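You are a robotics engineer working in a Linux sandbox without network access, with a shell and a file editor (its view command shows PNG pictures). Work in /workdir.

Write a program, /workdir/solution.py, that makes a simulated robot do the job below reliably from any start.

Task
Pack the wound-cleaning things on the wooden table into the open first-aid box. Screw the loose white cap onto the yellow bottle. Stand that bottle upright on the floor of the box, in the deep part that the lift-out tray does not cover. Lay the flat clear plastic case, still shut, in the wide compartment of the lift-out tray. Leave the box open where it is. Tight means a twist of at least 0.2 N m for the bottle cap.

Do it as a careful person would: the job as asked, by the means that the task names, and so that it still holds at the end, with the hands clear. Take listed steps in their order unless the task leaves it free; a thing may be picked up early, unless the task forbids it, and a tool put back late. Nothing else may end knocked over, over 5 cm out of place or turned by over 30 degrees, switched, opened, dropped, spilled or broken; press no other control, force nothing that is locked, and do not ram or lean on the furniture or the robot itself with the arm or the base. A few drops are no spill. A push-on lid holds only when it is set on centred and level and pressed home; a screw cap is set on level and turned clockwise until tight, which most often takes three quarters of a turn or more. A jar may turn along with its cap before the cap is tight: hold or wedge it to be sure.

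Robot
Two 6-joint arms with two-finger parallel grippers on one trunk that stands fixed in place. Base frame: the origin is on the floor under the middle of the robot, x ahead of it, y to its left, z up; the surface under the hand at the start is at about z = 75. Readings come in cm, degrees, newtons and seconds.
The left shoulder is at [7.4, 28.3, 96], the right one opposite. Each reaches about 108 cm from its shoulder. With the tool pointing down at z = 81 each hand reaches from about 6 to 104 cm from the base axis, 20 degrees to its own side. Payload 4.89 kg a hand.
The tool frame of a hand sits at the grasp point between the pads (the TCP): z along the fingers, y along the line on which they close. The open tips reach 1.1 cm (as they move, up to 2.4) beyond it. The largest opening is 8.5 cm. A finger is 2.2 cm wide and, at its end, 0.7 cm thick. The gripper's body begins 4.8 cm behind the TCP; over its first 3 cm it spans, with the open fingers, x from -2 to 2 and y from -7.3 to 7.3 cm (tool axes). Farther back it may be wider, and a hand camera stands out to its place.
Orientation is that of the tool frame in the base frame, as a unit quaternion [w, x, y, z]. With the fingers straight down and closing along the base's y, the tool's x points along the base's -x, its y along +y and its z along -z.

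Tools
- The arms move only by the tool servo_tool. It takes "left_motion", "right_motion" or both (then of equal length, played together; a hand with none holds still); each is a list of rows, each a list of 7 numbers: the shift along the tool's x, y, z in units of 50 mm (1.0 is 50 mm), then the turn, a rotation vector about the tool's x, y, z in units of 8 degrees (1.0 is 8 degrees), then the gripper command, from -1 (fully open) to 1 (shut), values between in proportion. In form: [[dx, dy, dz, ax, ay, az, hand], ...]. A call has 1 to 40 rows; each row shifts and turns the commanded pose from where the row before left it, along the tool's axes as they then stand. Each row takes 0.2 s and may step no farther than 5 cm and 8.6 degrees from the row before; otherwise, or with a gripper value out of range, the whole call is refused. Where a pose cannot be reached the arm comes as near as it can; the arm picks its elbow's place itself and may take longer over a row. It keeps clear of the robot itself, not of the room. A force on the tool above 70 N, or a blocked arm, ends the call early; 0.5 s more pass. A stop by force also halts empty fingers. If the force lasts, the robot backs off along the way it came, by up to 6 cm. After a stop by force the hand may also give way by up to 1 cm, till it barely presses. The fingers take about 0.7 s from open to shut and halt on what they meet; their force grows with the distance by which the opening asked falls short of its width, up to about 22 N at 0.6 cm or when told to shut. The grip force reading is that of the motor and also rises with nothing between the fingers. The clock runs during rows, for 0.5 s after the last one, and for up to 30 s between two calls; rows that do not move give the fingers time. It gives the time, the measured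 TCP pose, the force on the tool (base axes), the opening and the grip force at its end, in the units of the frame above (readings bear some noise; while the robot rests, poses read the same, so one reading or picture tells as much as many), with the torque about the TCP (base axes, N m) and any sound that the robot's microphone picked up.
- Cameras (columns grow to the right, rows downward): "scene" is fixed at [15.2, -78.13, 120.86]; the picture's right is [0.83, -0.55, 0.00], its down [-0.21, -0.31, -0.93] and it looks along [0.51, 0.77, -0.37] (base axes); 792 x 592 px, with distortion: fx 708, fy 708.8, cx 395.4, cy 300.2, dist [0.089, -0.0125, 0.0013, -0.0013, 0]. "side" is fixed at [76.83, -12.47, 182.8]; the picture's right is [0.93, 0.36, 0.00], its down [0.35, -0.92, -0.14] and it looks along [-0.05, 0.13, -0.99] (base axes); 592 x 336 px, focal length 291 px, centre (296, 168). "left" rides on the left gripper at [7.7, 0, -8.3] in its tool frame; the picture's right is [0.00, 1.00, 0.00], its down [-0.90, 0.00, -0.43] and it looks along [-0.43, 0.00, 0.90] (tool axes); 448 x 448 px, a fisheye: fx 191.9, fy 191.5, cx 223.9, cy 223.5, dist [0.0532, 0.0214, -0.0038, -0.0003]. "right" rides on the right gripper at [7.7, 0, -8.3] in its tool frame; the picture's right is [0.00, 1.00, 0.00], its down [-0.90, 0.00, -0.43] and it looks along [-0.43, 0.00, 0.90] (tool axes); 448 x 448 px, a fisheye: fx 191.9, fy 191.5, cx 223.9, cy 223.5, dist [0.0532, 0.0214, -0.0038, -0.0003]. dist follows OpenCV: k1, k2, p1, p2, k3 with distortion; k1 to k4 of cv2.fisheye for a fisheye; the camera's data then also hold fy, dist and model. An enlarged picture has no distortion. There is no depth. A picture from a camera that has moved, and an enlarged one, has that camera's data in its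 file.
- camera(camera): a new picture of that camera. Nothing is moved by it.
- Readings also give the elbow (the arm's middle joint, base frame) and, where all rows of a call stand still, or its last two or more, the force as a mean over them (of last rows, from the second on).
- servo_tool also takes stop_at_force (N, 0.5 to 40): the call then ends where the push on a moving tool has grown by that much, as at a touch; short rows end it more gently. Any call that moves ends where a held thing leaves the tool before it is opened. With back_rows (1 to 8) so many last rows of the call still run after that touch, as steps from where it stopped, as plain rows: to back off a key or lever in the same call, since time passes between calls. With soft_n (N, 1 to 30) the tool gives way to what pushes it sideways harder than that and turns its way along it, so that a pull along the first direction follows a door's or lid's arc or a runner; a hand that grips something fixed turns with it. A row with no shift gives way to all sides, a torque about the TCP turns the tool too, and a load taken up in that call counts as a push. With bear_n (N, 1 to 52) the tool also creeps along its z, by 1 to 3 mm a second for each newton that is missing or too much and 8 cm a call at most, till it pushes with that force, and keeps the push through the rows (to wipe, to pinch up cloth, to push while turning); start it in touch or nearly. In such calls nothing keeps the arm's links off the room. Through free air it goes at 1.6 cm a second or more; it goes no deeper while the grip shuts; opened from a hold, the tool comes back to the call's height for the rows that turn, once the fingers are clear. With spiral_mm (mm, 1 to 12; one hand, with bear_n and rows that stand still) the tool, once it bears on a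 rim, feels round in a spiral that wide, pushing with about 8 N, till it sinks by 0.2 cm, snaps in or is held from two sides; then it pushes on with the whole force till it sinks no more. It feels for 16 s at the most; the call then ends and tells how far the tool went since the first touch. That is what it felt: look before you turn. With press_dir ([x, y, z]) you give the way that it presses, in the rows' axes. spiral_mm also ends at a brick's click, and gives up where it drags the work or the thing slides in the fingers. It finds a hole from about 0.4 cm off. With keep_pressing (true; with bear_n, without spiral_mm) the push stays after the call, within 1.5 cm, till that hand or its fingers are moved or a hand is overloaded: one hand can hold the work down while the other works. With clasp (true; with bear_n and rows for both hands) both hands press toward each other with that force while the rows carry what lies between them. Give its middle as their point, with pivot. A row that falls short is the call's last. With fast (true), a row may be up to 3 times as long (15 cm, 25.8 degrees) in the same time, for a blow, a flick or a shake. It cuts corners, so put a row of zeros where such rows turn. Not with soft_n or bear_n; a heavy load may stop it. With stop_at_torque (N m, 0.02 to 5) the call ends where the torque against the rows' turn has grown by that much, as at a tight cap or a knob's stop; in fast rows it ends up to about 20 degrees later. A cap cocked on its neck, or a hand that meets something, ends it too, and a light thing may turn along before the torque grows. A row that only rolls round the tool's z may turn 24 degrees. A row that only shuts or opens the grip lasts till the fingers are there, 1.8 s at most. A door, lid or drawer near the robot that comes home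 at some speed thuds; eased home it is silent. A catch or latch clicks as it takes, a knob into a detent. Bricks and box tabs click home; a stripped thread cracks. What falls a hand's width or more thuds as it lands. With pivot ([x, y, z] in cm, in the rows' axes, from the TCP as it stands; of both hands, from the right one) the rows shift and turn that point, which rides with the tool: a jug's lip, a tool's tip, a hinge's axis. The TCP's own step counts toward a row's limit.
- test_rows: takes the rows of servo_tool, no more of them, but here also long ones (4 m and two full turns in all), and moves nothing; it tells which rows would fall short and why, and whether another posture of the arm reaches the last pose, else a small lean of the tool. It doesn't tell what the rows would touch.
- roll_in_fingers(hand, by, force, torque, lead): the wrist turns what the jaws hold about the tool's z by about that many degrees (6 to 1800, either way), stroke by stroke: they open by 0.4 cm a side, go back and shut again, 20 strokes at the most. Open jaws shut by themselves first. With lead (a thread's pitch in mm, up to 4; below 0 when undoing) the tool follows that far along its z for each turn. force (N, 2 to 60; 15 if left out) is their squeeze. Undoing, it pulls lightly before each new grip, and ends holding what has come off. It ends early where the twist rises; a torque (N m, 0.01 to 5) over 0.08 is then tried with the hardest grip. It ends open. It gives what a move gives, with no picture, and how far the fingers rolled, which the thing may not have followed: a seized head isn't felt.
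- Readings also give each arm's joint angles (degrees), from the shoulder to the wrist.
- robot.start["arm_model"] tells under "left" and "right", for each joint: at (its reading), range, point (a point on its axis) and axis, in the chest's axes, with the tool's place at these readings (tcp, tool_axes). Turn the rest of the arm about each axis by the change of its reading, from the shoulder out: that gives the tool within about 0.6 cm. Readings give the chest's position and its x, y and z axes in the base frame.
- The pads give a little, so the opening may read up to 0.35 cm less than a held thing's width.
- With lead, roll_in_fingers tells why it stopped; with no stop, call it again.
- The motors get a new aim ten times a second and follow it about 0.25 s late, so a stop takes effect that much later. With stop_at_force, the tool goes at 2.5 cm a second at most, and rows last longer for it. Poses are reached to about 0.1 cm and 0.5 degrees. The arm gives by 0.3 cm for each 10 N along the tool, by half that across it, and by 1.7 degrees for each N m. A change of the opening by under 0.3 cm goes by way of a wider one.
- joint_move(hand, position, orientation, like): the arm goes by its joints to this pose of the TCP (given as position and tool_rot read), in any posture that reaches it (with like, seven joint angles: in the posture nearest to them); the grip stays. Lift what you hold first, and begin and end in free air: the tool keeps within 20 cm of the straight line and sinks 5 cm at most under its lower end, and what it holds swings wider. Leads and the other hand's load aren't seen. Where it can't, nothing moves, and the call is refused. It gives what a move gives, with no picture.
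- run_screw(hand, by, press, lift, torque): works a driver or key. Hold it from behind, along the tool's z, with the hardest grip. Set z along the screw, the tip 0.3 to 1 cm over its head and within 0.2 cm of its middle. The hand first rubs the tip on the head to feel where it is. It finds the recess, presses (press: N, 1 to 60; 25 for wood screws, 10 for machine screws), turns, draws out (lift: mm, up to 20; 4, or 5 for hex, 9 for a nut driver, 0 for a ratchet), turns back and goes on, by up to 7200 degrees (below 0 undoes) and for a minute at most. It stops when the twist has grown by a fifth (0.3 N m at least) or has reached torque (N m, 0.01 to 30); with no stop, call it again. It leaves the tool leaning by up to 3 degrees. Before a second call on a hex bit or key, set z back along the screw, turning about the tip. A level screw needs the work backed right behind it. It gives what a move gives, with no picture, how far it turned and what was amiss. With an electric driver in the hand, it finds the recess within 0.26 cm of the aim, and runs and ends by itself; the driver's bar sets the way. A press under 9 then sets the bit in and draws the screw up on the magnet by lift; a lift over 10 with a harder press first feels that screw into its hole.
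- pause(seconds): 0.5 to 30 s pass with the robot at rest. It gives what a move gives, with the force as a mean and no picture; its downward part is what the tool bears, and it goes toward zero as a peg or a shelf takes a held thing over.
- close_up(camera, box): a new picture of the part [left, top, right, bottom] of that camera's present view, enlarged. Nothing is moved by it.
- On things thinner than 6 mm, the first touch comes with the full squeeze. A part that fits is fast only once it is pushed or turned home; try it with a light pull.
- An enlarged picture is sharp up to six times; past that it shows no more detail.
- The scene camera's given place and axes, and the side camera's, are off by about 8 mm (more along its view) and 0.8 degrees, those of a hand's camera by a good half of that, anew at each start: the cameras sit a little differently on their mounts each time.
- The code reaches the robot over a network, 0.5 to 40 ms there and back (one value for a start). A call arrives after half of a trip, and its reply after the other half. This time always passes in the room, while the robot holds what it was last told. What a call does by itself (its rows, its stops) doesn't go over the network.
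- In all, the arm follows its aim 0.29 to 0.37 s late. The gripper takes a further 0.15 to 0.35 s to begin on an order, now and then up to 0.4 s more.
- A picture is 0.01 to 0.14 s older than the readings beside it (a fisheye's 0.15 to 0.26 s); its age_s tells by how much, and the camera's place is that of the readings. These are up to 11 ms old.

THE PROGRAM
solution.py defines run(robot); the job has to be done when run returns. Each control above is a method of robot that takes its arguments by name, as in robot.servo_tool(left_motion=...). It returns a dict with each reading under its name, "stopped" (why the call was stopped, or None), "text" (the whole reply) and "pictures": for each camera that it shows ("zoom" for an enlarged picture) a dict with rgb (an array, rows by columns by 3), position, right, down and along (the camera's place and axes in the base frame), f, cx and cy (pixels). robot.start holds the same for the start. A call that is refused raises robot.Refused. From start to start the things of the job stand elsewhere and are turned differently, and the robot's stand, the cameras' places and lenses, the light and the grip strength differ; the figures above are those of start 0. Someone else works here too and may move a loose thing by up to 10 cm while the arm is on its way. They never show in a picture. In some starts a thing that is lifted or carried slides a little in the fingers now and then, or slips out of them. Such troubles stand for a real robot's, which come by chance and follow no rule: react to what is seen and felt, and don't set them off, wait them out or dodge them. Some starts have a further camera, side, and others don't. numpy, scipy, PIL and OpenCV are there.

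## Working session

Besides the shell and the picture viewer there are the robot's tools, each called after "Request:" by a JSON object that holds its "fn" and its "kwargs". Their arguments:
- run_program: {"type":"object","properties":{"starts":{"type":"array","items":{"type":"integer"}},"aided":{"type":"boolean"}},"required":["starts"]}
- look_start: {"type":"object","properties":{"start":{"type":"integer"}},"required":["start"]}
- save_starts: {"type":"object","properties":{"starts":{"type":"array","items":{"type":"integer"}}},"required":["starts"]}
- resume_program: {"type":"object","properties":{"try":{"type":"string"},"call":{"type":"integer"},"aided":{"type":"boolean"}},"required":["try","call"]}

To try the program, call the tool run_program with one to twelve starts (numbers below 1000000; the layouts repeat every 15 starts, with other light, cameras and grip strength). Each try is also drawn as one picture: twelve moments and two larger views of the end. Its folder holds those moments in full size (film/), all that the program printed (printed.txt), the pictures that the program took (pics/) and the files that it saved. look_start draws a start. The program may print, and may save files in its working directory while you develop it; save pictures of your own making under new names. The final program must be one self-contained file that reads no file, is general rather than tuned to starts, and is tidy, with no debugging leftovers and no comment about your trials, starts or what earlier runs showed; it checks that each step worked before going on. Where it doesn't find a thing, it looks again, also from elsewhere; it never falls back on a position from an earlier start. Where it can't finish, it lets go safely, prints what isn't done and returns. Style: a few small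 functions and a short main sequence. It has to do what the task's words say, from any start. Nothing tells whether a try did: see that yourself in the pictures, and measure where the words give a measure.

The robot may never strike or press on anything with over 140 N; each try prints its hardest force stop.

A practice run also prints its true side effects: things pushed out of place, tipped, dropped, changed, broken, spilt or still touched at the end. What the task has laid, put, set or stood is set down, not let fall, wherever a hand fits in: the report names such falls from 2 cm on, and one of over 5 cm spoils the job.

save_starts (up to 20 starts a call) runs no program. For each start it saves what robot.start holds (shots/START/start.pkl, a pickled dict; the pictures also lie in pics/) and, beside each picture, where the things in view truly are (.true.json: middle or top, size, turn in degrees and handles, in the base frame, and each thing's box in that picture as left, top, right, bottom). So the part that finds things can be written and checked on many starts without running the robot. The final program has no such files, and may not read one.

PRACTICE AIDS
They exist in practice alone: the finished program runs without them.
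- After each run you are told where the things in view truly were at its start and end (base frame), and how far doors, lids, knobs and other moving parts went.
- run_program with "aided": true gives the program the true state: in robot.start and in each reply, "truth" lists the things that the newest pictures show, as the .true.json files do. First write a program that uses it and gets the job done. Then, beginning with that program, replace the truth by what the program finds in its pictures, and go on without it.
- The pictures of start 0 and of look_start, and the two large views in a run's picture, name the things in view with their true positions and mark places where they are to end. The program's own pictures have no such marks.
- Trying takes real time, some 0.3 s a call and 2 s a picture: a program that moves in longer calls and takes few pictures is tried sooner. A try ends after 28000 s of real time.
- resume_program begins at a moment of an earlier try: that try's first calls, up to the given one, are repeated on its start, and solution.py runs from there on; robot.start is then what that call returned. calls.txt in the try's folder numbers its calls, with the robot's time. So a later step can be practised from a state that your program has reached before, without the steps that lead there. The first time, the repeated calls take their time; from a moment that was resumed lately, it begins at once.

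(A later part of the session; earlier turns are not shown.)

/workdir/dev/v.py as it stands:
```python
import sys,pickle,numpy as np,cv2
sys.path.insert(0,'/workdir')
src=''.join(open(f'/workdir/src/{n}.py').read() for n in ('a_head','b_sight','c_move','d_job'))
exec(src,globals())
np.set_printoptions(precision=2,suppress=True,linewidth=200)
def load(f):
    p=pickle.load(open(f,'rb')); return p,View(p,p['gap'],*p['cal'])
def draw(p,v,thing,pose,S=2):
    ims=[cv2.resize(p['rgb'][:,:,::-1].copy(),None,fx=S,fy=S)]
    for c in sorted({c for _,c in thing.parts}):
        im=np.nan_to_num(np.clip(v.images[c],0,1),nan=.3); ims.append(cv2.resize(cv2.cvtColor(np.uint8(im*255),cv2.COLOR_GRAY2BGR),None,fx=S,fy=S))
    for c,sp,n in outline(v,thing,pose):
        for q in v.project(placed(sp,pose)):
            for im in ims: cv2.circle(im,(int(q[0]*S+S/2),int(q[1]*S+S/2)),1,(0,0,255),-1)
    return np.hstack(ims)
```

```bash
cd /workdir; cat src/c_move.py src/d_job.py
```

```text
# ---------------------------------------------------------------- moving

OPEN = 8.5
CAMERA = np.array([7.7, 0.0, -8.3])    # in the tool's axes
ABOVE_ALL = TABLE + 16                 # a height at which the tool clears all that stands there
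STILL = np.zeros(6)


def pointing(yaw, lean=0):
    """Tool axes: fingers down, leaning away from the camera, turned about the vertical."""
    return turn("ZY", [yaw, 180 - lean])


class Hand:
    def __init__(self, robot, side, readings, home, lookout):
        self.robot, self.side, self.readings = robot, side, readings
        self.home, self.lookout = np.array(home), np.array(lookout)
        self.opening = OPEN
        self.source = None         # the pose in which the hand picked up what it carries
        self.calibration = None

    def reading(self, name):
        return np.array(self.readings[f"{self.side}_{name}"])

    @property
    def position(self):
        return self.reading("position")

    @property
    def axes(self):
        return Rotation.from_quat(np.roll(self.reading("tool_rot"), -1)).as_matrix()

    @property
    def gap(self):
        return self.reading("finger_gap")

    def call(self, control, **arguments):
        try:
            self.readings.update(getattr(self.robot, control)(**arguments))
        except self.robot.Refused as refusal:
            raise Trouble(f"refused: {refusal}") from refusal

    def servo(self, steps, **limits):
        """Run steps of shift and turn along the tool's axes; tells if a limit ended them."""
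        rows = [[*np.divide(step, (5, 5, 5, 8, 8, 8)).tolist(), 1 - 2 * float(self.opening) / OPEN]
                for step in steps]
        for first in range(0, len(rows), 40):
            self.call("servo_tool", **{f"{self.side}_motion": rows[first:first + 40]}, **limits)
            stop = self.readings["stopped"]
            if stop and "left the tool" in stop:
                self.source = None
                raise Trouble("the thing has slipped from the fingers")
            if stop:
                check(limits, stop)
                return True
        return False

    def follow(self, points, axes=None, step=3.0, **limits):
        """Lead the tool through the points while it turns evenly to the axes."""
        line = np.array([self.position, *points])
        along = np.r_[0, np.linalg.norm(np.diff(line, axis=0), axis=1).cumsum()]
        spin = np.zeros(3)
        if axes is not None:
            spin = Rotation.from_matrix(self.axes.T @ axes).as_rotvec(degrees=True)
        count = int(max(along[-1] / step, np.linalg.norm(spin) / 7)) + 1
        shares = np.linspace(0, 1, count + 1)
        shifts = np.diff([np.interp(shares * along[-1], along, values) for values in line.T]).T
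        frames = self.axes @ Rotation.from_rotvec(np.outer(shares, spin), degrees=True).as_matrix()
        steps = [np.r_[shift @ frame, spin / count] for shift, frame in zip(shifts, frames)]
        return self.servo([*steps, STILL, STILL], **limits)

    def move(self, position, axes=None):
        self.follow([position], axes)
        check(np.linalg.norm(self.position - position) < 1.5, "a pose is out of reach")

    def feel(self, position, axes=None, step=0.5):
        """Move slowly, and tell whether the hand touched something on the way."""
        return self.follow([position], axes, step, stop_at_force=3)

    def travel(self, position, axes, height=ABOVE_ALL):
        """Go up, across and down to a pose."""
        if self.position[2] < height - 0.5:
            self.follow([np.r_[self.position[:2], height]])
            check(self.position[2] > height - 4, "the hand cannot rise")
        self.follow([np.r_[position[:2], max(position[2], height)]], axes)
        self.move(position, axes)

    def grip(self, opening):
        self.opening = min(opening, OPEN)
        self.servo([STILL])

    def lift(self, height):
        self.source = self.position, self.axes
        self.move(self.position + height * UP)

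    def lower(self, z):
        """Lower the held thing till it rests; tells if that is near z, or higher by a slide."""
        for height, step in ((z + 1.5, 0.5), (z - 1.2, 0.25)):
            if height < self.position[2] and self.feel((*self.position[:2], height), step=step):
                return -1 < self.position[2] - z < 1.7
        return False

    def let_go(self):
        self.source = None
        self.grip(self.gap + 1.5)
        self.follow([self.position + 8 * UP])

    def withdraw(self):
        """Put back what the hand carries, let go, and leave the table."""
        if self.source:
            position, axes = self.source
            with suppress(Trouble):
                self.travel(position + 4 * UP, axes, position[2] + 12)
                self.lower(position[2])
        if self.opening == 0:
            self.let_go()
        if np.linalg.norm(self.position - self.home) > 1:
            self.travel(self.home, pointing(0))
            self.grip(OPEN)

    def picture(self):
        self.call("pause", seconds=0.7)
        self.call("camera", camera=self.side)
        return self.readings["pictures"][self.side]

    def look(self, fingers_hide=True):
        return View(self.picture(), self.gap if fingers_hide else OPEN, *self.calibration)

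    def look_around(self, shift):
        """Views of this hand's half of the table; the first ones also calibrate its camera."""
        pictures = []
        for yaw, lean in ((-70, -10), (0, -10), (70, -10), (0, -35), (0, 20)):
            axes = pointing(yaw, lean)
            self.move(self.lookout + shift - axes @ CAMERA, axes)
            pictures.append(self.picture())
        self.move(self.home, pointing(0))
        self.calibration = self.calibration or (mount_error(pictures), wood_hues(pictures))
        return [View(picture, OPEN, *self.calibration) for picture in pictures]


# ---------------------------------------------------------------- taking and carrying

@dataclass(frozen=True)
class Grip:
    height: float     # of the spot aimed at, over the thing's foot
    depth: float      # how far beyond the TCP that spot lies
    lean: float
    opening: float
    width: float
    clear: float      # how far back along the tool the fingers are clear of the thing

    def aim(self, pose, yaw, back=0):
        axes = pointing(yaw, self.lean)
        return pose[:3] + self.height * UP - (self.depth + back) * axes[:, 2], axes


BODY_GRIP = Grip(5.6, 0, 0, OPEN, 4.2, 5.7)
SIDE_GRIP = Grip(WAIST, 0.8, -77, OPEN, 4.2, 4.5)
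FALLEN_GRIP = Grip(2.9, 0, 0, 6.5, 4.2, 3.8)
TILTING_GRIP = Grip(RADIUS, 0.8, 13, OPEN, 4.2, 3.8)    # a quarter turn short of the side grip
CAP_GRIP = Grip(2.9, 0, 0, 5.5, 2.9, 2)
TOP_GRIP = Grip(8.75, 1.6, 22, 5.5, 2.9, 2.6)
CASE_GRIP = Grip(2.5, 0, 0, OPEN, 6.55, 2.5)
LID_GRIP = Grip(1.75, 1.74, 12, OPEN, 6.55, 2)    # shallow: the fingers don't fit in the tray


def take(hand, thing, pose, grip, yaw=0):
    """Come up to a thing in stages, looking at each, and grip it; gives its pose."""
    def aim(back):
        return grip.aim(pose, yaw if thing.round else pose[3] - half_turns, back)

    half_turns = 180 * round((pose[3] - yaw) / 180)    # a long thing is gripped either way round
    hand.grip(grip.opening)
    hand.travel(*aim(grip.clear + 6))
    for back in (grip.clear, 0):
        pose = confirm(hand.look(), thing, pose)
        check(not hand.feel(*aim(back)), f"something is in the way to the {thing.name}")
    pose = confirm(hand.look(), thing, pose, within=0.5)
    check(apart(hand.position, aim(0)[0]) < 0.8, f"the {thing.name} is out of reach")
    hand.grip(0)
    check(abs(hand.gap - grip.width) < 0.45, f"the {thing.name} is not gripped")
    return pose


def find(views, thing):
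    pose = locate(views, thing)
    check(pose is not None, f"the {thing.name} is not found")
    return pose


def crowding(views, thing, pose):
    """A cost for each cell of the map that grows near the table's edge and near other things."""
    bulk = placed(1.2 * np.vstack([points for points, _ in thing.parts]), pose)
    for view in views:
        for image in view.images.values():
            image[filled(view.project(bulk)[:, ::-1], image.shape)] *= 0
    taken = np.fmax(top_view(views, "pale", 1), top_view(views, "yellow", 1)) > 0.65
    room = ndimage.distance_transform_edt(table_top(views) & ~taken) * CELL
    return 1 + 3 * np.maximum(8 - room, 0) ** 2


def route(cost, start, goal):
    """The cheapest way over the map."""
    spots, width = MAP.reshape(-1, 3), MAP.shape[1]
    inner = np.arange(cost.size).reshape(cost.shape)[1:-1, 1:-1].ravel()
    here = np.tile(inner, 4)
    there = here + np.repeat([1, width - 1, width, width + 1], len(inner))
    lengths = np.linalg.norm(spots[here] - spots[there], axis=1)
    graph = sparse.csr_matrix((lengths * (cost.flat[here] + cost.flat[there]), (here, there)),
                              shape=(cost.size, cost.size))
    first, last = [np.argmin(np.linalg.norm(spots - end[:3], axis=1)) for end in (start, goal)]
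    onward, way = dijkstra(graph, False, last, True)[1], [first]
    while way[-1] != last:
        way.append(onward[way[-1]])
        check(way[-1] >= 0, "there is no way over the table")
    return np.vstack([ndimage.gaussian_filter1d(spots[way], 3, axis=0, mode="nearest")[4:-4], goal])


def bring(hand, views, thing, grip, wanted, lift):
    """Carry a thing low over the table, round the clutter, to a roomy spot near the wanted pose."""
    pose = find(views, thing)
    cost = crowding(views, thing, pose)
    goal = MAP.reshape(-1, 3)[np.argmin(cost + np.linalg.norm(MAP - wanted[:3], axis=-1))]
    askew = 0 if thing.round else (wanted[3] - pose[3] + thing.yaws) % (2 * thing.yaws) - thing.yaws
    if apart(pose, goal) < 2 and abs(askew) < 15:
        return pose
    way = route(cost, take(hand, thing, pose, grip, -askew / 2), goal)
    hand.lift(lift)
    limits = {"stop_at_force": 3} if thing.round else {}    # a bottle that drags would tip
    hand.follow(way + (grip.height + lift) * UP, turn("Z", askew) @ hand.axes, **limits)
    check(hand.lower(TABLE + grip.height), f"the {thing.name} does not come to rest on the table")
    hand.let_go()
    check(apart(hand.position, goal) < 1.5, f"the {thing.name} was set down on the way")
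    return np.r_[goal, wanted[3:]]


# ---------------------------------------------------------------- the job

WORK_SPOT = np.array([42, 2, TABLE, 0, 0, 0])    # both hands reach it, the right one from the side
SIDE_YAW = -68
CAP_YAWS = (60, 120, 10)                         # from these the wrist can roll half a turn
TIGHT = 0.25                                     # N m
BEFORE_BOX = np.array([-21, -1, 0])              # this and the two places are in the box's axes
BOTTLE_PLACE = np.array([-1.15, -5.7, 0.3])
CASE_PLACE = np.array([0.1, 7.32, 6.75])
LAST_BIT = 1.75                                  # of the case's way, where the fingers can't follow


def stand_up_if_fallen(left, right, views, upright):
    """Bring a bottle that lies on the table to the work spot, and tilt it onto its foot there."""
    thing = fallen(upright)
    if locate(views, upright) is not None or locate(views, thing) is None:
        return
    bottle = bring(left, views, thing, FALLEN_GRIP, WORK_SPOT + (0, 0, 0, -90, 0, 0), 3.2)
    left.withdraw()
    position, axes = SIDE_GRIP.aim(take(right, thing, bottle, TILTING_GRIP, SIDE_YAW), SIDE_YAW)
    right.lift(3.5)
    right.move(position + 1.5 * UP, axes)
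    check(right.lower(position[2]), "the bottle does not come to rest on its foot")
    right.let_go()
    raise Trouble("the bottle had to be stood up")


def take_cap(left, cap):
    """Grip the cap by its round sides, clear of its tab; gives the yaw of that grip."""
    for yaw in CAP_YAWS:
        cap = take(left, CAP, cap, CAP_GRIP, yaw)
        if left.gap < CAP_GRIP.width:
            return yaw
        left.let_go()
    raise Trouble("the cap is not gripped by its round sides")


def set_cap_on(left, seat, yaw):
    """Carry the cap to the bottle and set it level on the neck, feeling for the fit if need be."""
    position, axes = CAP_GRIP.aim(seat, yaw, 0.3)
    left.lift(3.3)
    share = min(10 / apart(left.position, position), 1)
    left.move(left.position + (1 - share) * (position - left.position) * (1, 1, 0))
    left.travel(position + 2.2 * UP, axes, position[2] + 2.8)
    left.feel(position - 1.2 * UP, step=0.2)
    if left.position[2] > position[2] + 0.4:
        left.servo([STILL, STILL], bear_n=8, spiral_mm=4)
    check(-0.5 < left.position[2] - position[2] < 0.9, "the cap does not go onto the neck")
    left.source = None
    left.grip(4.5)


def twist(left):
    """The torque that the cap bears when it is turned on by a few degrees at a time."""
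    for _ in range(4):
        left.servo([(0, 0, 0, 0, 0, 2)] * 2 + [STILL] * 4)
        if left.reading("torque")[2] > TIGHT + 0.07:
            break
    return left.reading("torque")[2]


def tighten(left, seat, yaw):
    """Turn the cap clockwise, half a turn at a time, until it is tight."""
    for _ in range(6):
        left.move(*CAP_GRIP.aim(seat, yaw))
        left.grip(0)
        check(abs(left.gap - CAP_GRIP.width) < 0.45, "the cap is not gripped")
        resists = left.servo([(0, 0, 0, 0, 0, 6)] * 30, bear_n=5, stop_at_torque=TIGHT)
        if resists and (torque := twist(left)) > TIGHT:
            print(f"The cap is tight at {torque:.2f} N m.")
            return left.let_go()
        left.grip(4.5)
        left.move(left.position, pointing(yaw - 90))
    raise Trouble("the cap does not get tight")


def cap_bottle(left, right, views):
    """The right hand holds the bottle on the table while the left one screws the cap on."""
    cap = locate(views, CAP)
    thing = CAPPED if cap is None else BOTTLE
    stand_up_if_fallen(left, right, views, thing)
    bottle = bring(left, views, thing, BODY_GRIP, WORK_SPOT, 1)
    left.withdraw()
    take(right, thing, bottle, SIDE_GRIP, SIDE_YAW)
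    seat = pose_at(SCREWED_HOME * UP, confirm(right.look(fingers_hide=False), thing, bottle))
    if thing is CAPPED:
        yaw = CAP_YAWS[0]
        left.grip(4.5)
        left.travel(*CAP_GRIP.aim(seat, yaw))
    else:
        yaw = take_cap(left, cap)
        set_cap_on(left, seat, yaw)
    tighten(left, seat, yaw)
    view = right.look(fingers_hide=False)
    seat = pose_at(SCREWED_HOME * UP, confirm(view, CAPPED, bottle))
    cap, support = fit([view], CAP, seat, free=[2], within=0.6)
    check(support > 0.35 and cap[2] < seat[2] + 0.15, "the cap is not screwed home")


def look_into(left, box):
    axes = pointing(0, 30)
    left.travel(placed(np.array([-10.7, 2.4, 27]), box) - axes @ CAMERA, axes)
    return confirm(left.look(), BOX, box)


def pack_bottle(left, right, views):
    box = find(views, BOX)
    stand_up_if_fallen(left, right, views, CAPPED)
    bottle = locate(views, CAPPED)
    if bottle is not None:
        bottle = bring(left, views, CAPPED, BODY_GRIP, pose_at(BEFORE_BOX, box), 1)
    goal = pose_at(BOTTLE_PLACE, look_into(left, box))
    if bottle is None:    # it may have slipped into the box
        take(left, PACKED_BOTTLE, goal, TOP_GRIP, -10)
        left.lift(1.5)
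    else:
        take(left, CAPPED, bottle, TOP_GRIP, -10)
        left.lift(12)
    position, axes = TOP_GRIP.aim(goal, -10)
    left.move(np.r_[position[:2], left.position[2]], axes)
    check(left.lower(position[2]), "the bottle does not come to rest on the floor of the box")
    left.let_go()
    confirm(left.look(), PACKED_BOTTLE, goal)


def lower_into_tray(left, goal):
    """Lower the case into its compartment until the fingertips are just over the tray."""
    for aside in (0, -0.25, 0.25):
        inside = pose_at(np.array([0, aside, LAST_BIT]), goal)
        position, axes = LID_GRIP.aim(inside, goal[3])
        left.travel(position + 3.3 * UP, axes, position[2] + 3.3)
        if not left.feel(position, axes, step=0.3):
            case, support = fit([left.look()], HELD_CASE, inside, free=[0, 1, 2, 4], within=1.2)
            check(support > HELD_CASE.doubt and abs(case[4]) < 8, "the case is not held level")
            return
    raise Trouble("the case does not go into the tray")


def pack_case(left, right, views):
    box = find(views, BOX)
    case = bring(right, views, CASE, CASE_GRIP, pose_at(BEFORE_BOX, box), 3.2)
    right.withdraw()
    goal = pose_at(CASE_PLACE, look_into(left, box))
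    take(left, CASE, case, LID_GRIP)
    left.lift(11.8)
    lower_into_tray(left, goal)
    left.let_go()
    confirm(left.look(), PACKED_CASE, goal, 1.2, free=[0, 1])


STEPS = (("screwing the cap onto the bottle", cap_bottle),
         ("standing the bottle in the box", pack_bottle),
         ("laying the case in the tray", pack_case))
LOOKOUT_SHIFTS = ((0, 0, 0), (-6, 6, 0), (4, -8, 2), (-8, -4, 4), (0, 10, 4))


def attempt(step, left, right):
    """Do a step, each time from new views of the table, and leave the hands clear."""
    for shift in 3 * LOOKOUT_SHIFTS:
        try:
            step(left, right, left.look_around(shift) + right.look_around(shift))
            return
        except Trouble as trouble:
            print(f"Beginning the step again: {trouble}.")
        finally:
            left.withdraw()
            right.withdraw()
    raise Trouble("too many tries")


def run(robot):
    readings = dict(robot.start)
    left = Hand(robot, "left", readings, home=(52, 42, 104), lookout=(62, 10, 104))
    right = Hand(robot, "right", readings, home=(55, -40, 104), lookout=(63, -22, 104))
    undone = [name for name, _ in STEPS]
    try:
        right.withdraw()
        for name, step in STEPS:
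            attempt(step, left, right)
            undone.remove(name)
        print("The job is done.")
    except Trouble as trouble:
        print(f"Stopped ({trouble}). Not done: {'; '.join(undone)}.")
```

```bash
cd /workdir; for r in 024_start46 024_start52 024_start42; do echo == $r; ls runs/$r | head -20; grep -v '^FIT' runs/$r/log.txt | cut -c1-160 | head -40; cat runs/$r/printed.txt | head -30; done; cat dev/us.py; cat dev/wrap.py; cat dev/drop.py dev/drop2.py
```

```text
== 024_start46
001_left.pkl
002_left.pkl
003_left.pkl
004_left.pkl
005_left.pkl
006_right.pkl
007_right.pkl
008_right.pkl
009_right.pkl
010_right.pkl
011_left.pkl
012_left.pkl
013_left.pkl
014_right.pkl
015_right.pkl
016_right.pkl
017_right.pkl
018_left.pkl
019_left.pkl
020_left.pkl
   3.2 r n13 [ 54.96 -39.97 104.05] yaw-0 gap8.53 F [ 1.  -0.5 -0.4] T [ 0.   -0.01  0.02] j6 -14  
   4.5 r n3 [ 55.09 -40.   103.93] yaw-0 gap8.53 F [ 0.7  0.3 -0.5] T [-0.01 -0.03 -0.01] j6 -14  
   5.3 r n1 [ 55.08 -40.   103.94] yaw-0 gap8.53 F [-0.5  0.5  0.6] T [ 0.   -0.02 -0.01] j6 -14  
   8.9 l n15 [64.15  4.18 94.44] yaw-70 gap8.53 F [0. 0. 0.] T [-0.01  0.01  0.  ] j6 -45  
  13.1 l n12 [68.14 10.05 94.55] yaw-0 gap8.53 F [-0.4 -0.7 -0.1] T [ 0.02 -0.01  0.02] j6 15  
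  17.6 l n13 [64.03 15.8  94.55] yaw70 gap8.53 F [-0.9  0.6  0.1] T [-0.02 -0.04 -0.03] j6 78  
  22.1 l n13 [63.55  9.98 92.76] yaw0 gap8.53 F [0.6 0.  0.4] T [ 0.05 -0.04  0.02] j6 12  
  25.9 l n10 [72.08  9.94 98.71] yaw0 gap8.53 F [ 0.4 -0.1  1.6] T [-0.01 -0.03  0.01] j6 16  
  30.8 l n15 [ 52.1   42.03 104.01] yaw-0 gap8.53 F [0.3 1.3 0.6] T [0.02 0.01 0.  ] j6 -17  
  37.5 r n13 [ 65.09 -27.85  94.43] yaw-70 gap8.53 F [ 0.6 -0.1 -0.5] T [-0.03 -0.01  0.01] j6 67  
  41.7 r n12 [ 69.18 -21.89  94.53] yaw0 gap8.53 F [-0.7  0.1  0.5] T [ 0.02  0.   -0.05] j6 5  
  46.0 r n12 [ 65.02 -16.31  94.52] yaw70 gap8.53 F [1.3 1.1 0.6] T [0.   0.01 0.04] j6 -55  
  50.5 r n13 [ 64.63 -21.98  92.72] yaw0 gap8.53 F [-0.6  0.4  0.3] T [-0.02 -0.01  0.  ] j6 4  
  54.3 r n10 [ 73.09 -22.01  98.87] yaw-0 gap8.53 F [0.  0.1 0.6] T [-0.01  0.01  0.  ] j6 6  
  58.4 r n11 [ 54.95 -40.02 103.99] yaw-0 gap8.53 F [ 0.1  0.4 -0.2] T [ 0.    0.04 -0.02] j6 -13  
   FIT#10 cap x10 [61.93 23.08 75.    0.    0.    0.  ] sup 0.96 d0.10 cap[62.0, 22.9] z75.0 y-90 t0
   FIT#10 bottle x10 [55.65 20.19 75.    0.    0.    0.  ] sup 0.80 d0.40 bottle[55.7, 20.2] z75.0 y-43 t0
   FIT#10 bottle x10 [55.65 20.19 75.    0.    0.    0.  ] sup 0.80 d0.40 bottle[55.7, 20.2] z75.0 y-43 t0
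  67.7 l n1 [ 52.1   42.05 104.01] yaw-0 gap8.53 F [ 0.  -0.3  0.3] T [ 0.   -0.01  0.  ] j6 -17  
  70.5 l n11 [55.74 20.24 92.37] yaw0 gap8.53 F [-0.2  0.2  0. ] T [0.01 0.   0.01] j6 10  
  71.7 l n3 [55.7  20.12 92.26] yaw-0 gap8.53 F [-0.9 -0.3  0.4] T [ 0.   -0.02  0.02] j6 9  
   FIT#11 bottle x1 [55.62 20.22 75.    0.    0.    0.  ] sup 0.83 d0.04 bottle[55.7, 20.2] z75.0 y-43 t0
  76.4 l n14 [55.54 20.29 86.33] yaw-0 gap8.53 F [-0.3  0.   0.6] T [-0.01  0.01 -0.04] j6 9 {'stop_at_force': 3} 
   FIT#12 bottle x1 [55.66 20.31 75.    0.    0.    0.  ] sup 0.90 d0.10 bottle[55.7, 20.2] z75.0 y-43 t0
  81.2 l n14 [55.64 20.26 80.52] yaw0 gap8.53 F [0.7 0.3 0. ] T [ 0.01 -0.03  0.03] j6 10 {'stop_at_force': 3} 
   FIT#13 bottle x1 [55.59 20.24 75.    0.    0.    0.  ] sup 0.86 d0.10 bottle[55.7, 20.2] z75.0 y-43 t0
  84.8 l n1 [55.64 20.25 80.53] yaw0 gap4.25 F [ 0.8 -0.9 -0.5] T [ 0.01  0.01 -0.01] j6 10   bottle[55.7, 20.2] z75.0 y-43 t0 cap[62.0, 22.9] z75.0 y-90 t0 cas
   ROUTE [55.59 20.24] -> [42.  2.] wanted [42.  2.] least room 8.0
  86.0 l n3 [55.62 20.27 81.47] yaw0 gap4.25 F [-0.4  0.1 -1.3] T [-0.03 -0.01  0.01] j6 10   bottle[55.7, 20.3] z76.0 y-43 t0 cap[62.0, 22.9] z75.0 y-90 t0 cas
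  96.3 l n10 [42.02  1.97 81.51] yaw0 gap4.25 F [ 0.   0.6 -0.4] T [-0.01  0.01 -0.01] j6 34 {'stop_at_force': 3}  bottle[42.1, 2.0] z76.0 y-43 t0 cap[62.0, 22.
  98.2 l n11 [41.96  2.03 80.51] yaw0 gap4.25 F [ 1.  -0.2 -0.6] T [0.01 0.01 0.03] j6 34 {'stop_at_force': 3} stopped in row 7 (left hand): the force on the to
  99.4 l n1 [41.95  2.03 80.51] yaw0 gap5.76 F [-0.1 -1.1  0.1] T [-0.01  0.    0.01] j6 34  
 101.0 l n5 [42.08  2.05 88.54] yaw0 gap5.76 F [-0.6  0.  -0.2] T [ 0.   -0.02 -0.02] j6 34  
 102.2 l n3 [41.94  1.98 91.03] yaw0 gap5.76 F [0.1 0.9 0.4] T [0.03 0.03 0.  ] j6 34  
 106.2 l n17 [ 51.99  42.12 103.98] yaw-0 gap5.76 F [-0.1  0.5  0.3] T [-0.02  0.02 -0.01] j6 -17  
 107.4 l n3 [ 52.03  41.95 103.99] yaw0 gap5.76 F [ 0.1 -0.1 -0.2] T [0.03 0.02 0.01] j6 -17  
 108.8 l n1 [ 52.03  41.95 103.99] yaw0 gap8.53 F [-0.4  0.   0.6] T [ 0.    0.02 -0.03] j6 -17  
 109.6 r n1 [ 54.94 -40.03 103.99] yaw-0 gap8.53 F [-0.6 -0.7  0.6] T [ 0.03  0.   -0.02] j6 -13  
 113.6 r n17 [46.09 -8.3  91.04] yaw-68 gap8.53 F [-0.4 -0.4  0.3] T [0.03 0.01 0.02] j6 27  
 115.4 r n6 [46.04 -8.13 81.94] yaw-68 gap8.53 F [ 0.4 -0.7 -0.2] T [-0.01  0.    0.02] j6 27  
The cap is tight at 0.37 N m.
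Beginning the step again: dropped on purpose.
Beginning the step again: the capped bottle is not seen where it should be.
Beginning the step again: the capped bottle is not seen where it should be.
Beginning the step again: the capped bottle is not seen where it should be.
Beginning the step again: the capped bottle is not seen where it should be.
Beginning the step again: the capped bottle is not seen where it should be.
Beginning the step again: the capped bottle is not seen where it should be.
Beginning the step again: the capped bottle is not seen where it should be.
Stopped (too many tries). Not done: standing the bottle in the box.
== 024_start52
001_left.pkl
002_left.pkl
003_left.pkl
004_left.pkl
005_left.pkl
006_right.pkl
007_right.pkl
008_right.pkl
009_right.pkl
010_right.pkl
011_left.pkl
012_left.pkl
013_left.pkl
014_left.pkl
015_left.pkl
016_left.pkl
017_left.pkl
018_left.pkl
019_right.pkl
020_right.pkl
   2.3 r n8 [ 55.01 -40.   104.08] yaw-0 gap8.54 F [-0.4  0.5 -0.2] T [-0.01 -0.02  0.02] j6 -14  
   3.6 r n3 [ 55.01 -39.98 104.08] yaw-0 gap8.54 F [-0.8  0.3  0. ] T [-0.03  0.02  0.02] j6 -14  
   4.5 r n1 [ 55.01 -39.98 104.08] yaw-0 gap8.54 F [-0.3 -0.2 -0.5] T [-0.01  0.   -0.01] j6 -14  
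   7.8 l n13 [64.09  4.21 94.35] yaw-70 gap8.53 F [-0.4  0.5  0.5] T [-0.02  0.02  0.04] j6 -45  
  12.2 l n12 [68.18 10.09 94.62] yaw-0 gap8.53 F [-0.9  0.5  0.5] T [ 0.02 -0.01 -0.01] j6 15  
  16.7 l n13 [64.12 15.67 94.51] yaw70 gap8.53 F [ 0.4 -0.1 -0.5] T [-0.01 -0.04  0.  ] j6 78  
  21.3 l n13 [63.51 10.07 92.66] yaw-0 gap8.53 F [0.5 0.  0.6] T [0.02 0.   0.02] j6 12  
  25.2 l n10 [72.04  9.89 98.99] yaw-0 gap8.53 F [-0.9 -0.6 -0.2] T [0.   0.01 0.03] j6 16  
  30.2 l n15 [ 51.94  41.94 103.97] yaw0 gap8.53 F [0.  0.7 1.1] T [-0.02 -0.04 -0.04] j6 -17  
  37.4 r n13 [ 65.06 -27.75  94.49] yaw-70 gap8.54 F [0.  0.2 0. ] T [-0.02  0.02 -0.02] j6 67  
  41.9 r n13 [ 69.23 -22.03  94.4 ] yaw0 gap8.54 F [-0.2 -0.8  0.1] T [-0.02  0.01 -0.01] j6 5  
  46.2 r n12 [ 65.07 -16.08  94.45] yaw70 gap8.54 F [ 0.4 -0.2 -0.2] T [ 0.01  0.02 -0.01] j6 -55  
  50.8 r n13 [ 64.57 -22.1   92.81] yaw-0 gap8.54 F [ 0.3 -0.4  0.1] T [0.   0.01 0.  ] j6 4  
  54.7 r n10 [ 73.   -22.06  98.88] yaw-0 gap8.54 F [ 0.  -0.2 -0.1] T [ 0.    0.01 -0.02] j6 6  
  58.8 r n11 [ 54.84 -39.95 103.7 ] yaw0 gap8.54 F [-0.3  0.  -0.7] T [ 0.01  0.02 -0.01] j6 -14  
   FIT#10 cap x10 [57.03 23.04 75.    0.    0.    0.  ] sup 0.91 d0.05 cap[57.0, 22.9] z75.0 y-90 t0
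   FIT#10 bottle x10 [52.87 11.37 75.    0.    0.    0.  ] sup 0.75 d0.18 bottle[52.8, 11.5] z75.0 y-113 t0
   FIT#10 bottle x10 [52.87 11.37 75.    0.    0.    0.  ] sup 0.75 d0.18 bottle[52.8, 11.5] z75.0 y-113 t0
  68.1 l n1 [ 51.95  41.94 103.97] yaw0 gap8.53 F [-1.1  0.2  0.4] T [ 0.02 -0.02 -0.01] j6 -17  
  71.4 l n13 [52.78 11.28 92.25] yaw-0 gap8.53 F [-0.3  0.1 -0.5] T [0.01 0.   0.01] j6 19  
  72.7 l n3 [52.9  11.42 92.27] yaw-0 gap8.53 F [-0.3  0.  -0.7] T [ 0.01 -0.01  0.03] j6 19  
   FIT#11 bottle x1 [52.85 11.53 75.    0.    0.    0.  ] sup 0.80 d0.16 bottle[52.8, 11.5] z75.0 y-113 t0
  77.5 l n14 [52.77 11.68 86.18] yaw0 gap8.53 F [ 1.2 -0.3  0.7] T [ 0.03 -0.02  0.01] j6 19 {'stop_at_force': 3} 
   FIT#12 bottle x1 [52.9  11.49 75.    0.    0.    0.  ] sup 0.86 d0.06 bottle[52.8, 11.5] z75.0 y-113 t0
  82.4 l n14 [52.88 11.45 80.5 ] yaw0 gap8.53 F [-0.7  0.1 -0.1] T [0.   0.02 0.  ] j6 19 {'stop_at_force': 3} 
   FIT#13 bottle x1 [52.77 11.52 75.    0.    0.    0.  ] sup 0.79 d0.13 bottle[52.8, 11.5] z75.0 y-113 t0
  86.1 l n1 [52.88 11.45 80.52] yaw0 gap4.29 F [ 0.2  0.4 -0.7] T [-0.01  0.03  0.  ] j6 19   bottle[52.8, 11.4] z75.0 y-113 t0 cap[57.0, 22.9] z75.0 y-90 t0 ca
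DROP bottle 325.86014809965087
  87.6 l n4 [52.82 11.34 85.58] yaw0 gap4.29 F [ 0.3 -0.2 -1.3] T [-0.01  0.01 -0.01] j6 19   bottle[52.8, 11.3] z80.1 y-113 t0 cap[57.0, 22.9] z75.0 y-90 t0 ca
  90.3 l n10 [52.94 11.41 85.58] yaw16 gap4.29 F [-0.5 -0.1 -1.7] T [-0.01  0.02 -0.02] j6 44   bottle[53.2, 11.9] z80.3 y-105 t55 cap[57.0, 22.9] z75.0 y-90 t0
  92.5 l n1 [52.95 11.42 85.57] yaw16 gap8.51 F [0.6 0.1 0. ] T [ 0.03 -0.01  0.  ] j6 44  
  94.2 l n5 [52.84 11.37 93.5 ] yaw16 gap8.51 F [-0.3 -1.  -0.3] T [0.   0.02 0.01] j6 44  
TROUBLE dropped on purpose
  95.1 l n1 [52.85 11.37 93.49] yaw16 gap8.51 F [ 1.1 -0.4  0.1] T [ 0.02  0.03 -0.01] j6 44  
  96.8 l n5 [ 53.03  11.41 101.73] yaw16 gap8.51 F [-0.6  0.6  0.2] T [ 0.   -0.01 -0.01] j6 44  
 100.1 l n13 [ 51.79  41.95 104.  ] yaw-0 gap8.51 F [-0.2  0.1 -0.2] T [ 0.01  0.03 -0.01] j6 -17  
 101.5 l n3 [ 51.98  42.01 104.02] yaw0 gap8.51 F [ 0.2 -0.7  0.3] T [0.   0.01 0.  ] j6 -17  
 102.4 l n1 [ 52.    42.01 104.02] yaw0 gap8.51 F [-0.1  0.3 -0.3] T [-0.02  0.04  0.  ] j6 -17  
 106.3 l n16 [64.22  4.09 94.6 ] yaw-70 gap8.51 F [ 0.   0.3 -0.1] T [-0.01  0.02  0.01] j6 -45  
 110.7 l n12 [68.26 10.13 94.55] yaw0 gap8.51 F [-1.   0.6  0.2] T [-0.02 -0.03  0.  ] j6 15  
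Beginning the step again: dropped on purpose.
Beginning the step again: the bottle had to be stood up.
The cap is tight at 0.33 N m.
Beginning the step again: dropped on purpose.
Beginning the step again: the capped bottle is not seen where it should be.
Beginning the step again: the capped bottle is not seen where it should be.
Beginning the step again: the capped bottle is not seen where it should be.
Beginning the step again: the capped bottle is not seen where it should be.
Beginning the step again: the capped bottle is not seen where it should be.
Beginning the step again: the capped bottle is not seen where it should be.
Beginning the step again: the capped bottle is not seen where it should be.
Stopped (too many tries). Not done: standing the bottle in the box.
== 024_start42
001_left.pkl
002_left.pkl
003_left.pkl
004_left.pkl
005_left.pkl
006_right.pkl
007_right.pkl
008_right.pkl
009_right.pkl
010_right.pkl
011_left.pkl
012_left.pkl
013_left.pkl
014_right.pkl
015_right.pkl
016_right.pkl
017_right.pkl
018_left.pkl
019_left.pkl
020_left.pkl
   2.3 r n8 [ 55.05 -40.02 103.91] yaw-0 gap8.49 F [0.3 0.3 0.4] T [-0.01 -0.05 -0.01] j6 -14  
   3.5 r n3 [ 55.04 -40.01 103.91] yaw-0 gap8.49 F [ 0.4 -0.1  0.4] T [0.02 0.02 0.  ] j6 -14  
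   4.4 r n1 [ 55.04 -40.01 103.91] yaw-0 gap8.49 F [-0.9  0.3  0.3] T [ 0.    0.01 -0.01] j6 -14  
   7.6 l n13 [64.1   4.14 94.5 ] yaw-70 gap8.55 F [0.6 0.5 1. ] T [ 0.02 -0.01  0.  ] j6 -45  
  12.1 l n13 [68.29 10.09 94.59] yaw-0 gap8.55 F [0.7 0.6 0. ] T [0.   0.   0.04] j6 15  
  16.6 l n13 [63.99 15.76 94.4 ] yaw70 gap8.55 F [ 0.  -0.2  0.8] T [0.01 0.01 0.01] j6 78  
  21.1 l n13 [63.48 10.09 92.86] yaw0 gap8.55 F [-0.8  0.  -0.1] T [ 0.01  0.   -0.01] j6 12  
  25.0 l n10 [72.2  10.   98.81] yaw-0 gap8.55 F [-0.4  0.   0.2] T [ 0.    0.02 -0.02] j6 16  
  29.9 l n15 [ 51.79  41.9  104.39] yaw-0 gap8.55 F [0.4 0.  0. ] T [0.03 0.01 0.  ] j6 -17  
  36.9 r n13 [ 65.14 -27.76  94.46] yaw-70 gap8.49 F [-0.5  0.6  0.7] T [ 0.01  0.   -0.01] j6 67  
  41.2 r n12 [ 69.2  -21.96  94.61] yaw-0 gap8.49 F [0.  0.4 0. ] T [0.   0.   0.01] j6 6  
  45.7 r n13 [ 64.95 -16.34  94.52] yaw70 gap8.49 F [ 0.1 -0.4  0.2] T [0.   0.03 0.01] j6 -55  
  50.2 r n13 [ 64.57 -21.9   92.81] yaw-0 gap8.49 F [ 0.4  0.  -0.9] T [ 0.05  0.   -0.04] j6 4  
  54.1 r n10 [ 73.14 -21.84  99.06] yaw-0 gap8.49 F [ 0.4 -0.4  0.1] T [0.   0.03 0.  ] j6 6  
  58.2 r n11 [ 54.95 -40.36 103.62] yaw0 gap8.49 F [-0.2  0.7 -0.2] T [ 0.03 -0.04 -0.02] j6 -14  
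   FIT#10 cap x10 [66.99 18.04 75.    0.    0.    0.  ] sup 0.89 d0.04 cap[67.0, 17.9] z75.0 y-90 t0
   FIT#10 bottle x10 [63.18  2.32 75.    0.    0.    0.  ] sup 0.82 d0.26 bottle[63.2, 2.4] z75.0 y1 t0
   FIT#10 bottle x10 [63.18  2.32 75.    0.    0.    0.  ] sup 0.82 d0.26 bottle[63.2, 2.4] z75.0 y1 t0
  67.3 l n1 [ 51.81  41.88 104.4 ] yaw-0 gap8.55 F [-0.5  0.2 -0.6] T [ 0.    0.   -0.02] j6 -17  
  71.3 l n17 [63.54  2.27 91.99] yaw0 gap8.55 F [ 0.5 -0.4  0.6] T [-0.01  0.01 -0.02] j6 24  
  72.6 l n3 [63.08  2.45 92.27] yaw-0 gap8.55 F [-0.7  0.2  0.1] T [ 0.    0.   -0.01] j6 23  
   FIT#11 bottle x1 [63.24  2.4  75.    0.    0.    0.  ] sup 0.71 d0.10 bottle[63.2, 2.4] z75.0 y1 t0
  77.4 l n14 [63.15  2.44 86.42] yaw0 gap8.55 F [ 0.2 -0.8 -1.5] T [0.01 0.01 0.02] j6 24 {'stop_at_force': 3} 
   FIT#12 bottle x1 [63.22  2.37 75.    0.    0.    0.  ] sup 0.68 d0.04 bottle[63.2, 2.4] z75.0 y1 t0
  82.2 l n14 [63.4   2.22 80.65] yaw-0 gap8.55 F [-0.5  0.3 -0.4] T [-0.02 -0.01  0.01] j6 23 {'stop_at_force': 3} 
   FIT#13 bottle x1 [63.15  2.41 75.    0.    0.    0.  ] sup 0.73 d0.07 bottle[63.2, 2.4] z75.0 y1 t0
  85.0 l n1 [63.4   2.21 80.66] yaw-0 gap4.17 F [-0.9  0.7 -0.6] T [-0.03  0.04  0.02] j6 23   bottle[63.2, 2.2] z75.0 y1 t0 cap[67.0, 17.9] z75.0 y-90 t0 case[
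   ROUTE [63.15  2.41] -> [43.  2.] wanted [43.  2.] least room 8.0
  86.3 l n3 [63.37  2.33 81.68] yaw-0 gap4.17 F [-0.1  0.7 -0.1] T [-0.05  0.    0.03] j6 23   bottle[63.2, 2.3] z76.0 y1 t0 cap[67.0, 17.9] z75.0 y-90 t0 case[
  95.5 l n9 [42.94  2.19 81.66] yaw-0 gap4.17 F [-0.1  0.1 -0.8] T [-0.01  0.03  0.01] j6 33 {'stop_at_force': 3}  bottle[42.7, 2.2] z76.0 y1 t0 cap[67.0, 17.9]
  97.3 l n12 [43.    2.01 80.64] yaw-0 gap4.17 F [ 0.2 -0.3  0.5] T [-0.01 -0.02  0.02] j6 33 {'stop_at_force': 3} stopped in row 6 (left hand): the force on th
  98.7 l n1 [43.    2.01 80.64] yaw-0 gap5.71 F [ 0.  -0.1  0.3] T [ 0.01  0.02 -0.01] j6 33  
 100.4 l n5 [42.97  1.95 88.6 ] yaw-0 gap5.71 F [-0.2 -0.5 -0.6] T [-0.01  0.01 -0.01] j6 33  
 101.6 l n3 [43.    1.95 91.08] yaw-0 gap5.71 F [ 0.3  0.3 -0.2] T [-0.02 -0.04 -0.01] j6 33  
 105.6 l n17 [ 51.97  42.06 103.92] yaw0 gap5.71 F [ 0.1 -0.2 -0.6] T [ 0.   -0.02  0.01] j6 -17  
 106.9 l n3 [ 51.98  41.93 103.91] yaw-0 gap5.71 F [-0.6  0.1 -0.9] T [-0.02  0.   -0.02] j6 -17  
 108.3 l n1 [ 51.98  41.94 103.92] yaw-0 gap8.52 F [-0.7 -0.3 -0.1] T [-0.05 -0.02  0.01] j6 -17  
 109.1 r n1 [ 54.98 -40.33 103.6 ] yaw0 gap8.49 F [ 0.1 -0.5  0.3] T [ 0.03  0.01 -0.03] j6 -14  
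 113.2 r n17 [47.07 -8.   91.02] yaw-68 gap8.49 F [-0.3  0.   0.4] T [-0.03 -0.02  0.01] j6 27  
 115.0 r n6 [47.15 -8.33 82.11] yaw-68 gap8.49 F [ 0.3  0.6 -0.4] T [-0.02  0.   -0.01] j6 27  
The cap is tight at 0.40 N m.
Beginning the step again: dropped on purpose.
Beginning the step again: the bottle had to be stood up.
Beginning the step again: dropped on purpose.
Beginning the step again: the bottle in the box is not seen where it should be.
Beginning the step again: the bottle in the box is not seen where it should be.
Beginning the step again: the bottle in the box is not seen where it should be.
Beginning the step again: the bottle in the box is not seen where it should be.
Beginning the step again: the bottle in the box is not seen where it should be.
Stopped (too many tries). Not done: standing the bottle in the box.
"surveys of unaided run dirs"
exec(open('/workdir/dev/v.py').read())
import json,glob
from PIL import Image
def pic(f):
    p=json.load(open(f[:-4]+'.json')); p['rgb']=np.array(Image.open(f).convert('RGB')); p['n']=f.split('/')[-1][:-4]; return p
def usurveys(d):
    P=[pic(f) for f in sorted(glob.glob(d+'/pics/*.png')) if ('left' in f.split('/')[-1] or 'right' in f.split('/')[-1]) and '000_' not in f.split('/')[-1]]
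    out=[];cal={};i=0
    while i+10<=len(P):
        g=P[i:i+10]
        if all(p['position'][2]>102.3 for p in g) and all('left' in p['n'] for p in g[:5]) and all('right' in p['n'] for p in g[5:]):
            if not cal: cal={k:(mount_error(h),wood_hues(h)) for k,h in (('l',g[:5]),('r',g[5:]))}
            vs=[View(p,OPEN,*cal[p['n'][4]]) for p in g]
            for v,p in zip(vs,g): v.rgb=p['rgb']; v.p=p
            out.append(vs); i+=10
        else: i+=1
    return out
def cands(views,thing):
    within = max(1.5, thing.parts[0][0][:, :2].max() / 3)
    r=[(*fit(views,thing,g,within=within),l) for g,l in guesses(views,thing)]
    return sorted(r,key=lambda t:-t[1]*t[2])


# ======== dev logging wrapper
import pickle, time as _time
np.set_printoptions(precision=2,suppress=True,linewidth=200)
LOG=open('log.txt','w'); TR={}; CNT=[0]
def log(*a): print(*a,file=LOG,flush=True)
NM={'fallen bottle':'antiseptic bottle','fallen capped bottle':'antiseptic bottle','bottle':'antiseptic bottle','capped bottle':'antiseptic bottle','bottle in the box':'antiseptic bottle','cap':'bottle cap','case':'clear plastic case','case in the hand':'clear plastic case','case in the tray':'clear plastic case','box':'first-aid box'}
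def _tr(n):
    t=TR.get(n); return '' if not t else f"{n.split()[-1]}{t['centre'][:2]} z{t['foot_top_z'][0]} y{t['yaw']:.0f} t{t['tilt']}"
def _upd(rep):
    for t in rep.get('truth',[]):
        if t['name']=='bottle cap' and 'centre' in t and t['centre'][2]>84.5 and t['centre'][1]<-5 and t['centre'][0]>80: continue
        TR[t['name']]=t
_call=Hand.call
def call(self,control,**a):
    _call(self,control,**a); r=self.readings; _upd(r)
    if control=='servo_tool':
        R=self.axes; lim={k:v for k,v in a.items() if 'motion' not in k}
        log(f"{r['time']:6.1f} {self.side[0]} n{len(a[self.side+'_motion'])}",self.position,f"yaw{np.degrees(np.arctan2(-R[0,1],R[1,1])):.0f} gap{self.gap}",'F',self.reading('wrist_force'),'T',self.reading('torque'),f"j6 {self.reading('joint angles')[6]:.0f}",lim or '',(r['stopped'] or '')[:75],*( [_tr(n) for n in ('antiseptic bottle','bottle cap','clear plastic case')] if self.opening==0 and TR else []))
        extra=[l[:200] for l in r['text'].split('\n') if l.strip() and not l.startswith(('left','right','chest','time','stopped'))]
        if extra: log('       TEXT',extra)
    if control=='camera':
        CNT[0]+=1; pickle.dump(dict(r['pictures'][self.side],T=dict(TR),tcp=(self.position,self.axes),hand=self.side,gap=float(self.gap),cal=self.calibration),open(f'{CNT[0]:03d}_{self.side}.pkl','wb'))
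Hand.call=call
_fit=fit
def fit(views,thing,pose,free=None,within=1.5):
    p,s=_fit(views,thing,pose,free,within)
    if len(views)==1 or s>thing.doubt: log(f'   FIT#{CNT[0]} {thing.name} x{len(views)}',p,f'sup {s:.2f} d{apart(p,pose):.2f}',_tr(NM[thing.name]))
    return p,s
_route=route
def route(cost,start,wanted):
    w=_route(cost,start,wanted); c=[cost[int(round((p[0]-MAP[0,0,0])/CELL)),int(round((p[1]-MAP[0,0,1])/CELL))] for p in w]
    log('   ROUTE',start[:2],'->',w[-1,:2],'wanted',wanted[:2],'least room %.1f'%(8-np.sqrt((max(c)-1)/3)))
    im=cv2.cvtColor(np.uint8((8-np.sqrt((cost-1)/3))*30),cv2.COLOR_GRAY2BGR)
    for p in w: im[int(round((p[0]-MAP[0,0,0])/CELL)),int(round((p[1]-MAP[0,0,1])/CELL))]=(0,0,255)
    cv2.imwrite(f'route{CNT[0]:03d}.png',im[::-1,::-1]); return w
route=route
_init=Trouble.__init__
def _ti(self,*a): log('TROUBLE',*a); _init(self,*a)
Trouble.__init__=_ti

# ======== dev only: drop the bottle once, to practise the recovery
_take=take; DONE=[0]
def take(hand,thing,pose,grip,yaw=0):
    p=_take(hand,thing,pose,grip,yaw)
    rng=np.random.default_rng(int(abs(SEED[0])*1000))
    early=rng.random()<0.2
    if not DONE[0] and (grip is BODY_GRIP if early else grip is TOP_GRIP):
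        DONE[0]=1; a=rng.uniform(0,2*np.pi); log('DROP',thing.name,np.degrees(a))
        hand.move(hand.position+(5 if early else rng.uniform(6,11))*UP)
        hand.follow([hand.position],Rotation.from_rotvec((55 if early else 42)*np.r_[np.cos(a),np.sin(a),0],degrees=True).as_matrix()@hand.axes)
        hand.opening=OPEN; hand.servo([STILL]); hand.follow([hand.position+8*UP]); hand.opening=0
        raise Trouble('dropped on purpose')
    return p
SEED=[0]; _run=run
def run(robot):
    SEED[0]=robot.start['left_position'][0]+robot.start['right_position'][1]+robot.start['left_wrist_force'][0]*7; _run(robot)
STEPS=STEPS[:2]

# ======== dev only: drop the bottle once over the well, to practise the recovery
_lower=Hand.lower; DONE=[0]
def lower(self,z):
    if not DONE[0] and self.side=='left' and self.position[2]>z+9:
        DONE[0]=1; rng=np.random.default_rng(int(abs(self.position.sum())*1000))
        a=rng.uniform(0,2*np.pi); log('DROP')
        self.follow([self.position-rng.uniform(0,3)*UP],Rotation.from_rotvec(rng.uniform(0,8)*np.r_[np.cos(a),np.sin(a),0],degrees=True).as_matrix()@self.axes)
        self.opening=4; self.servo([STILL]); self.source=None; self.opening=0
        raise Trouble('dropped on purpose')
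    return _lower(self,z)
Hand.lower=lower
STEPS=STEPS[:2]; LOOKOUT_SHIFTS=LOOKOUT_SHIFTS[:1]
```

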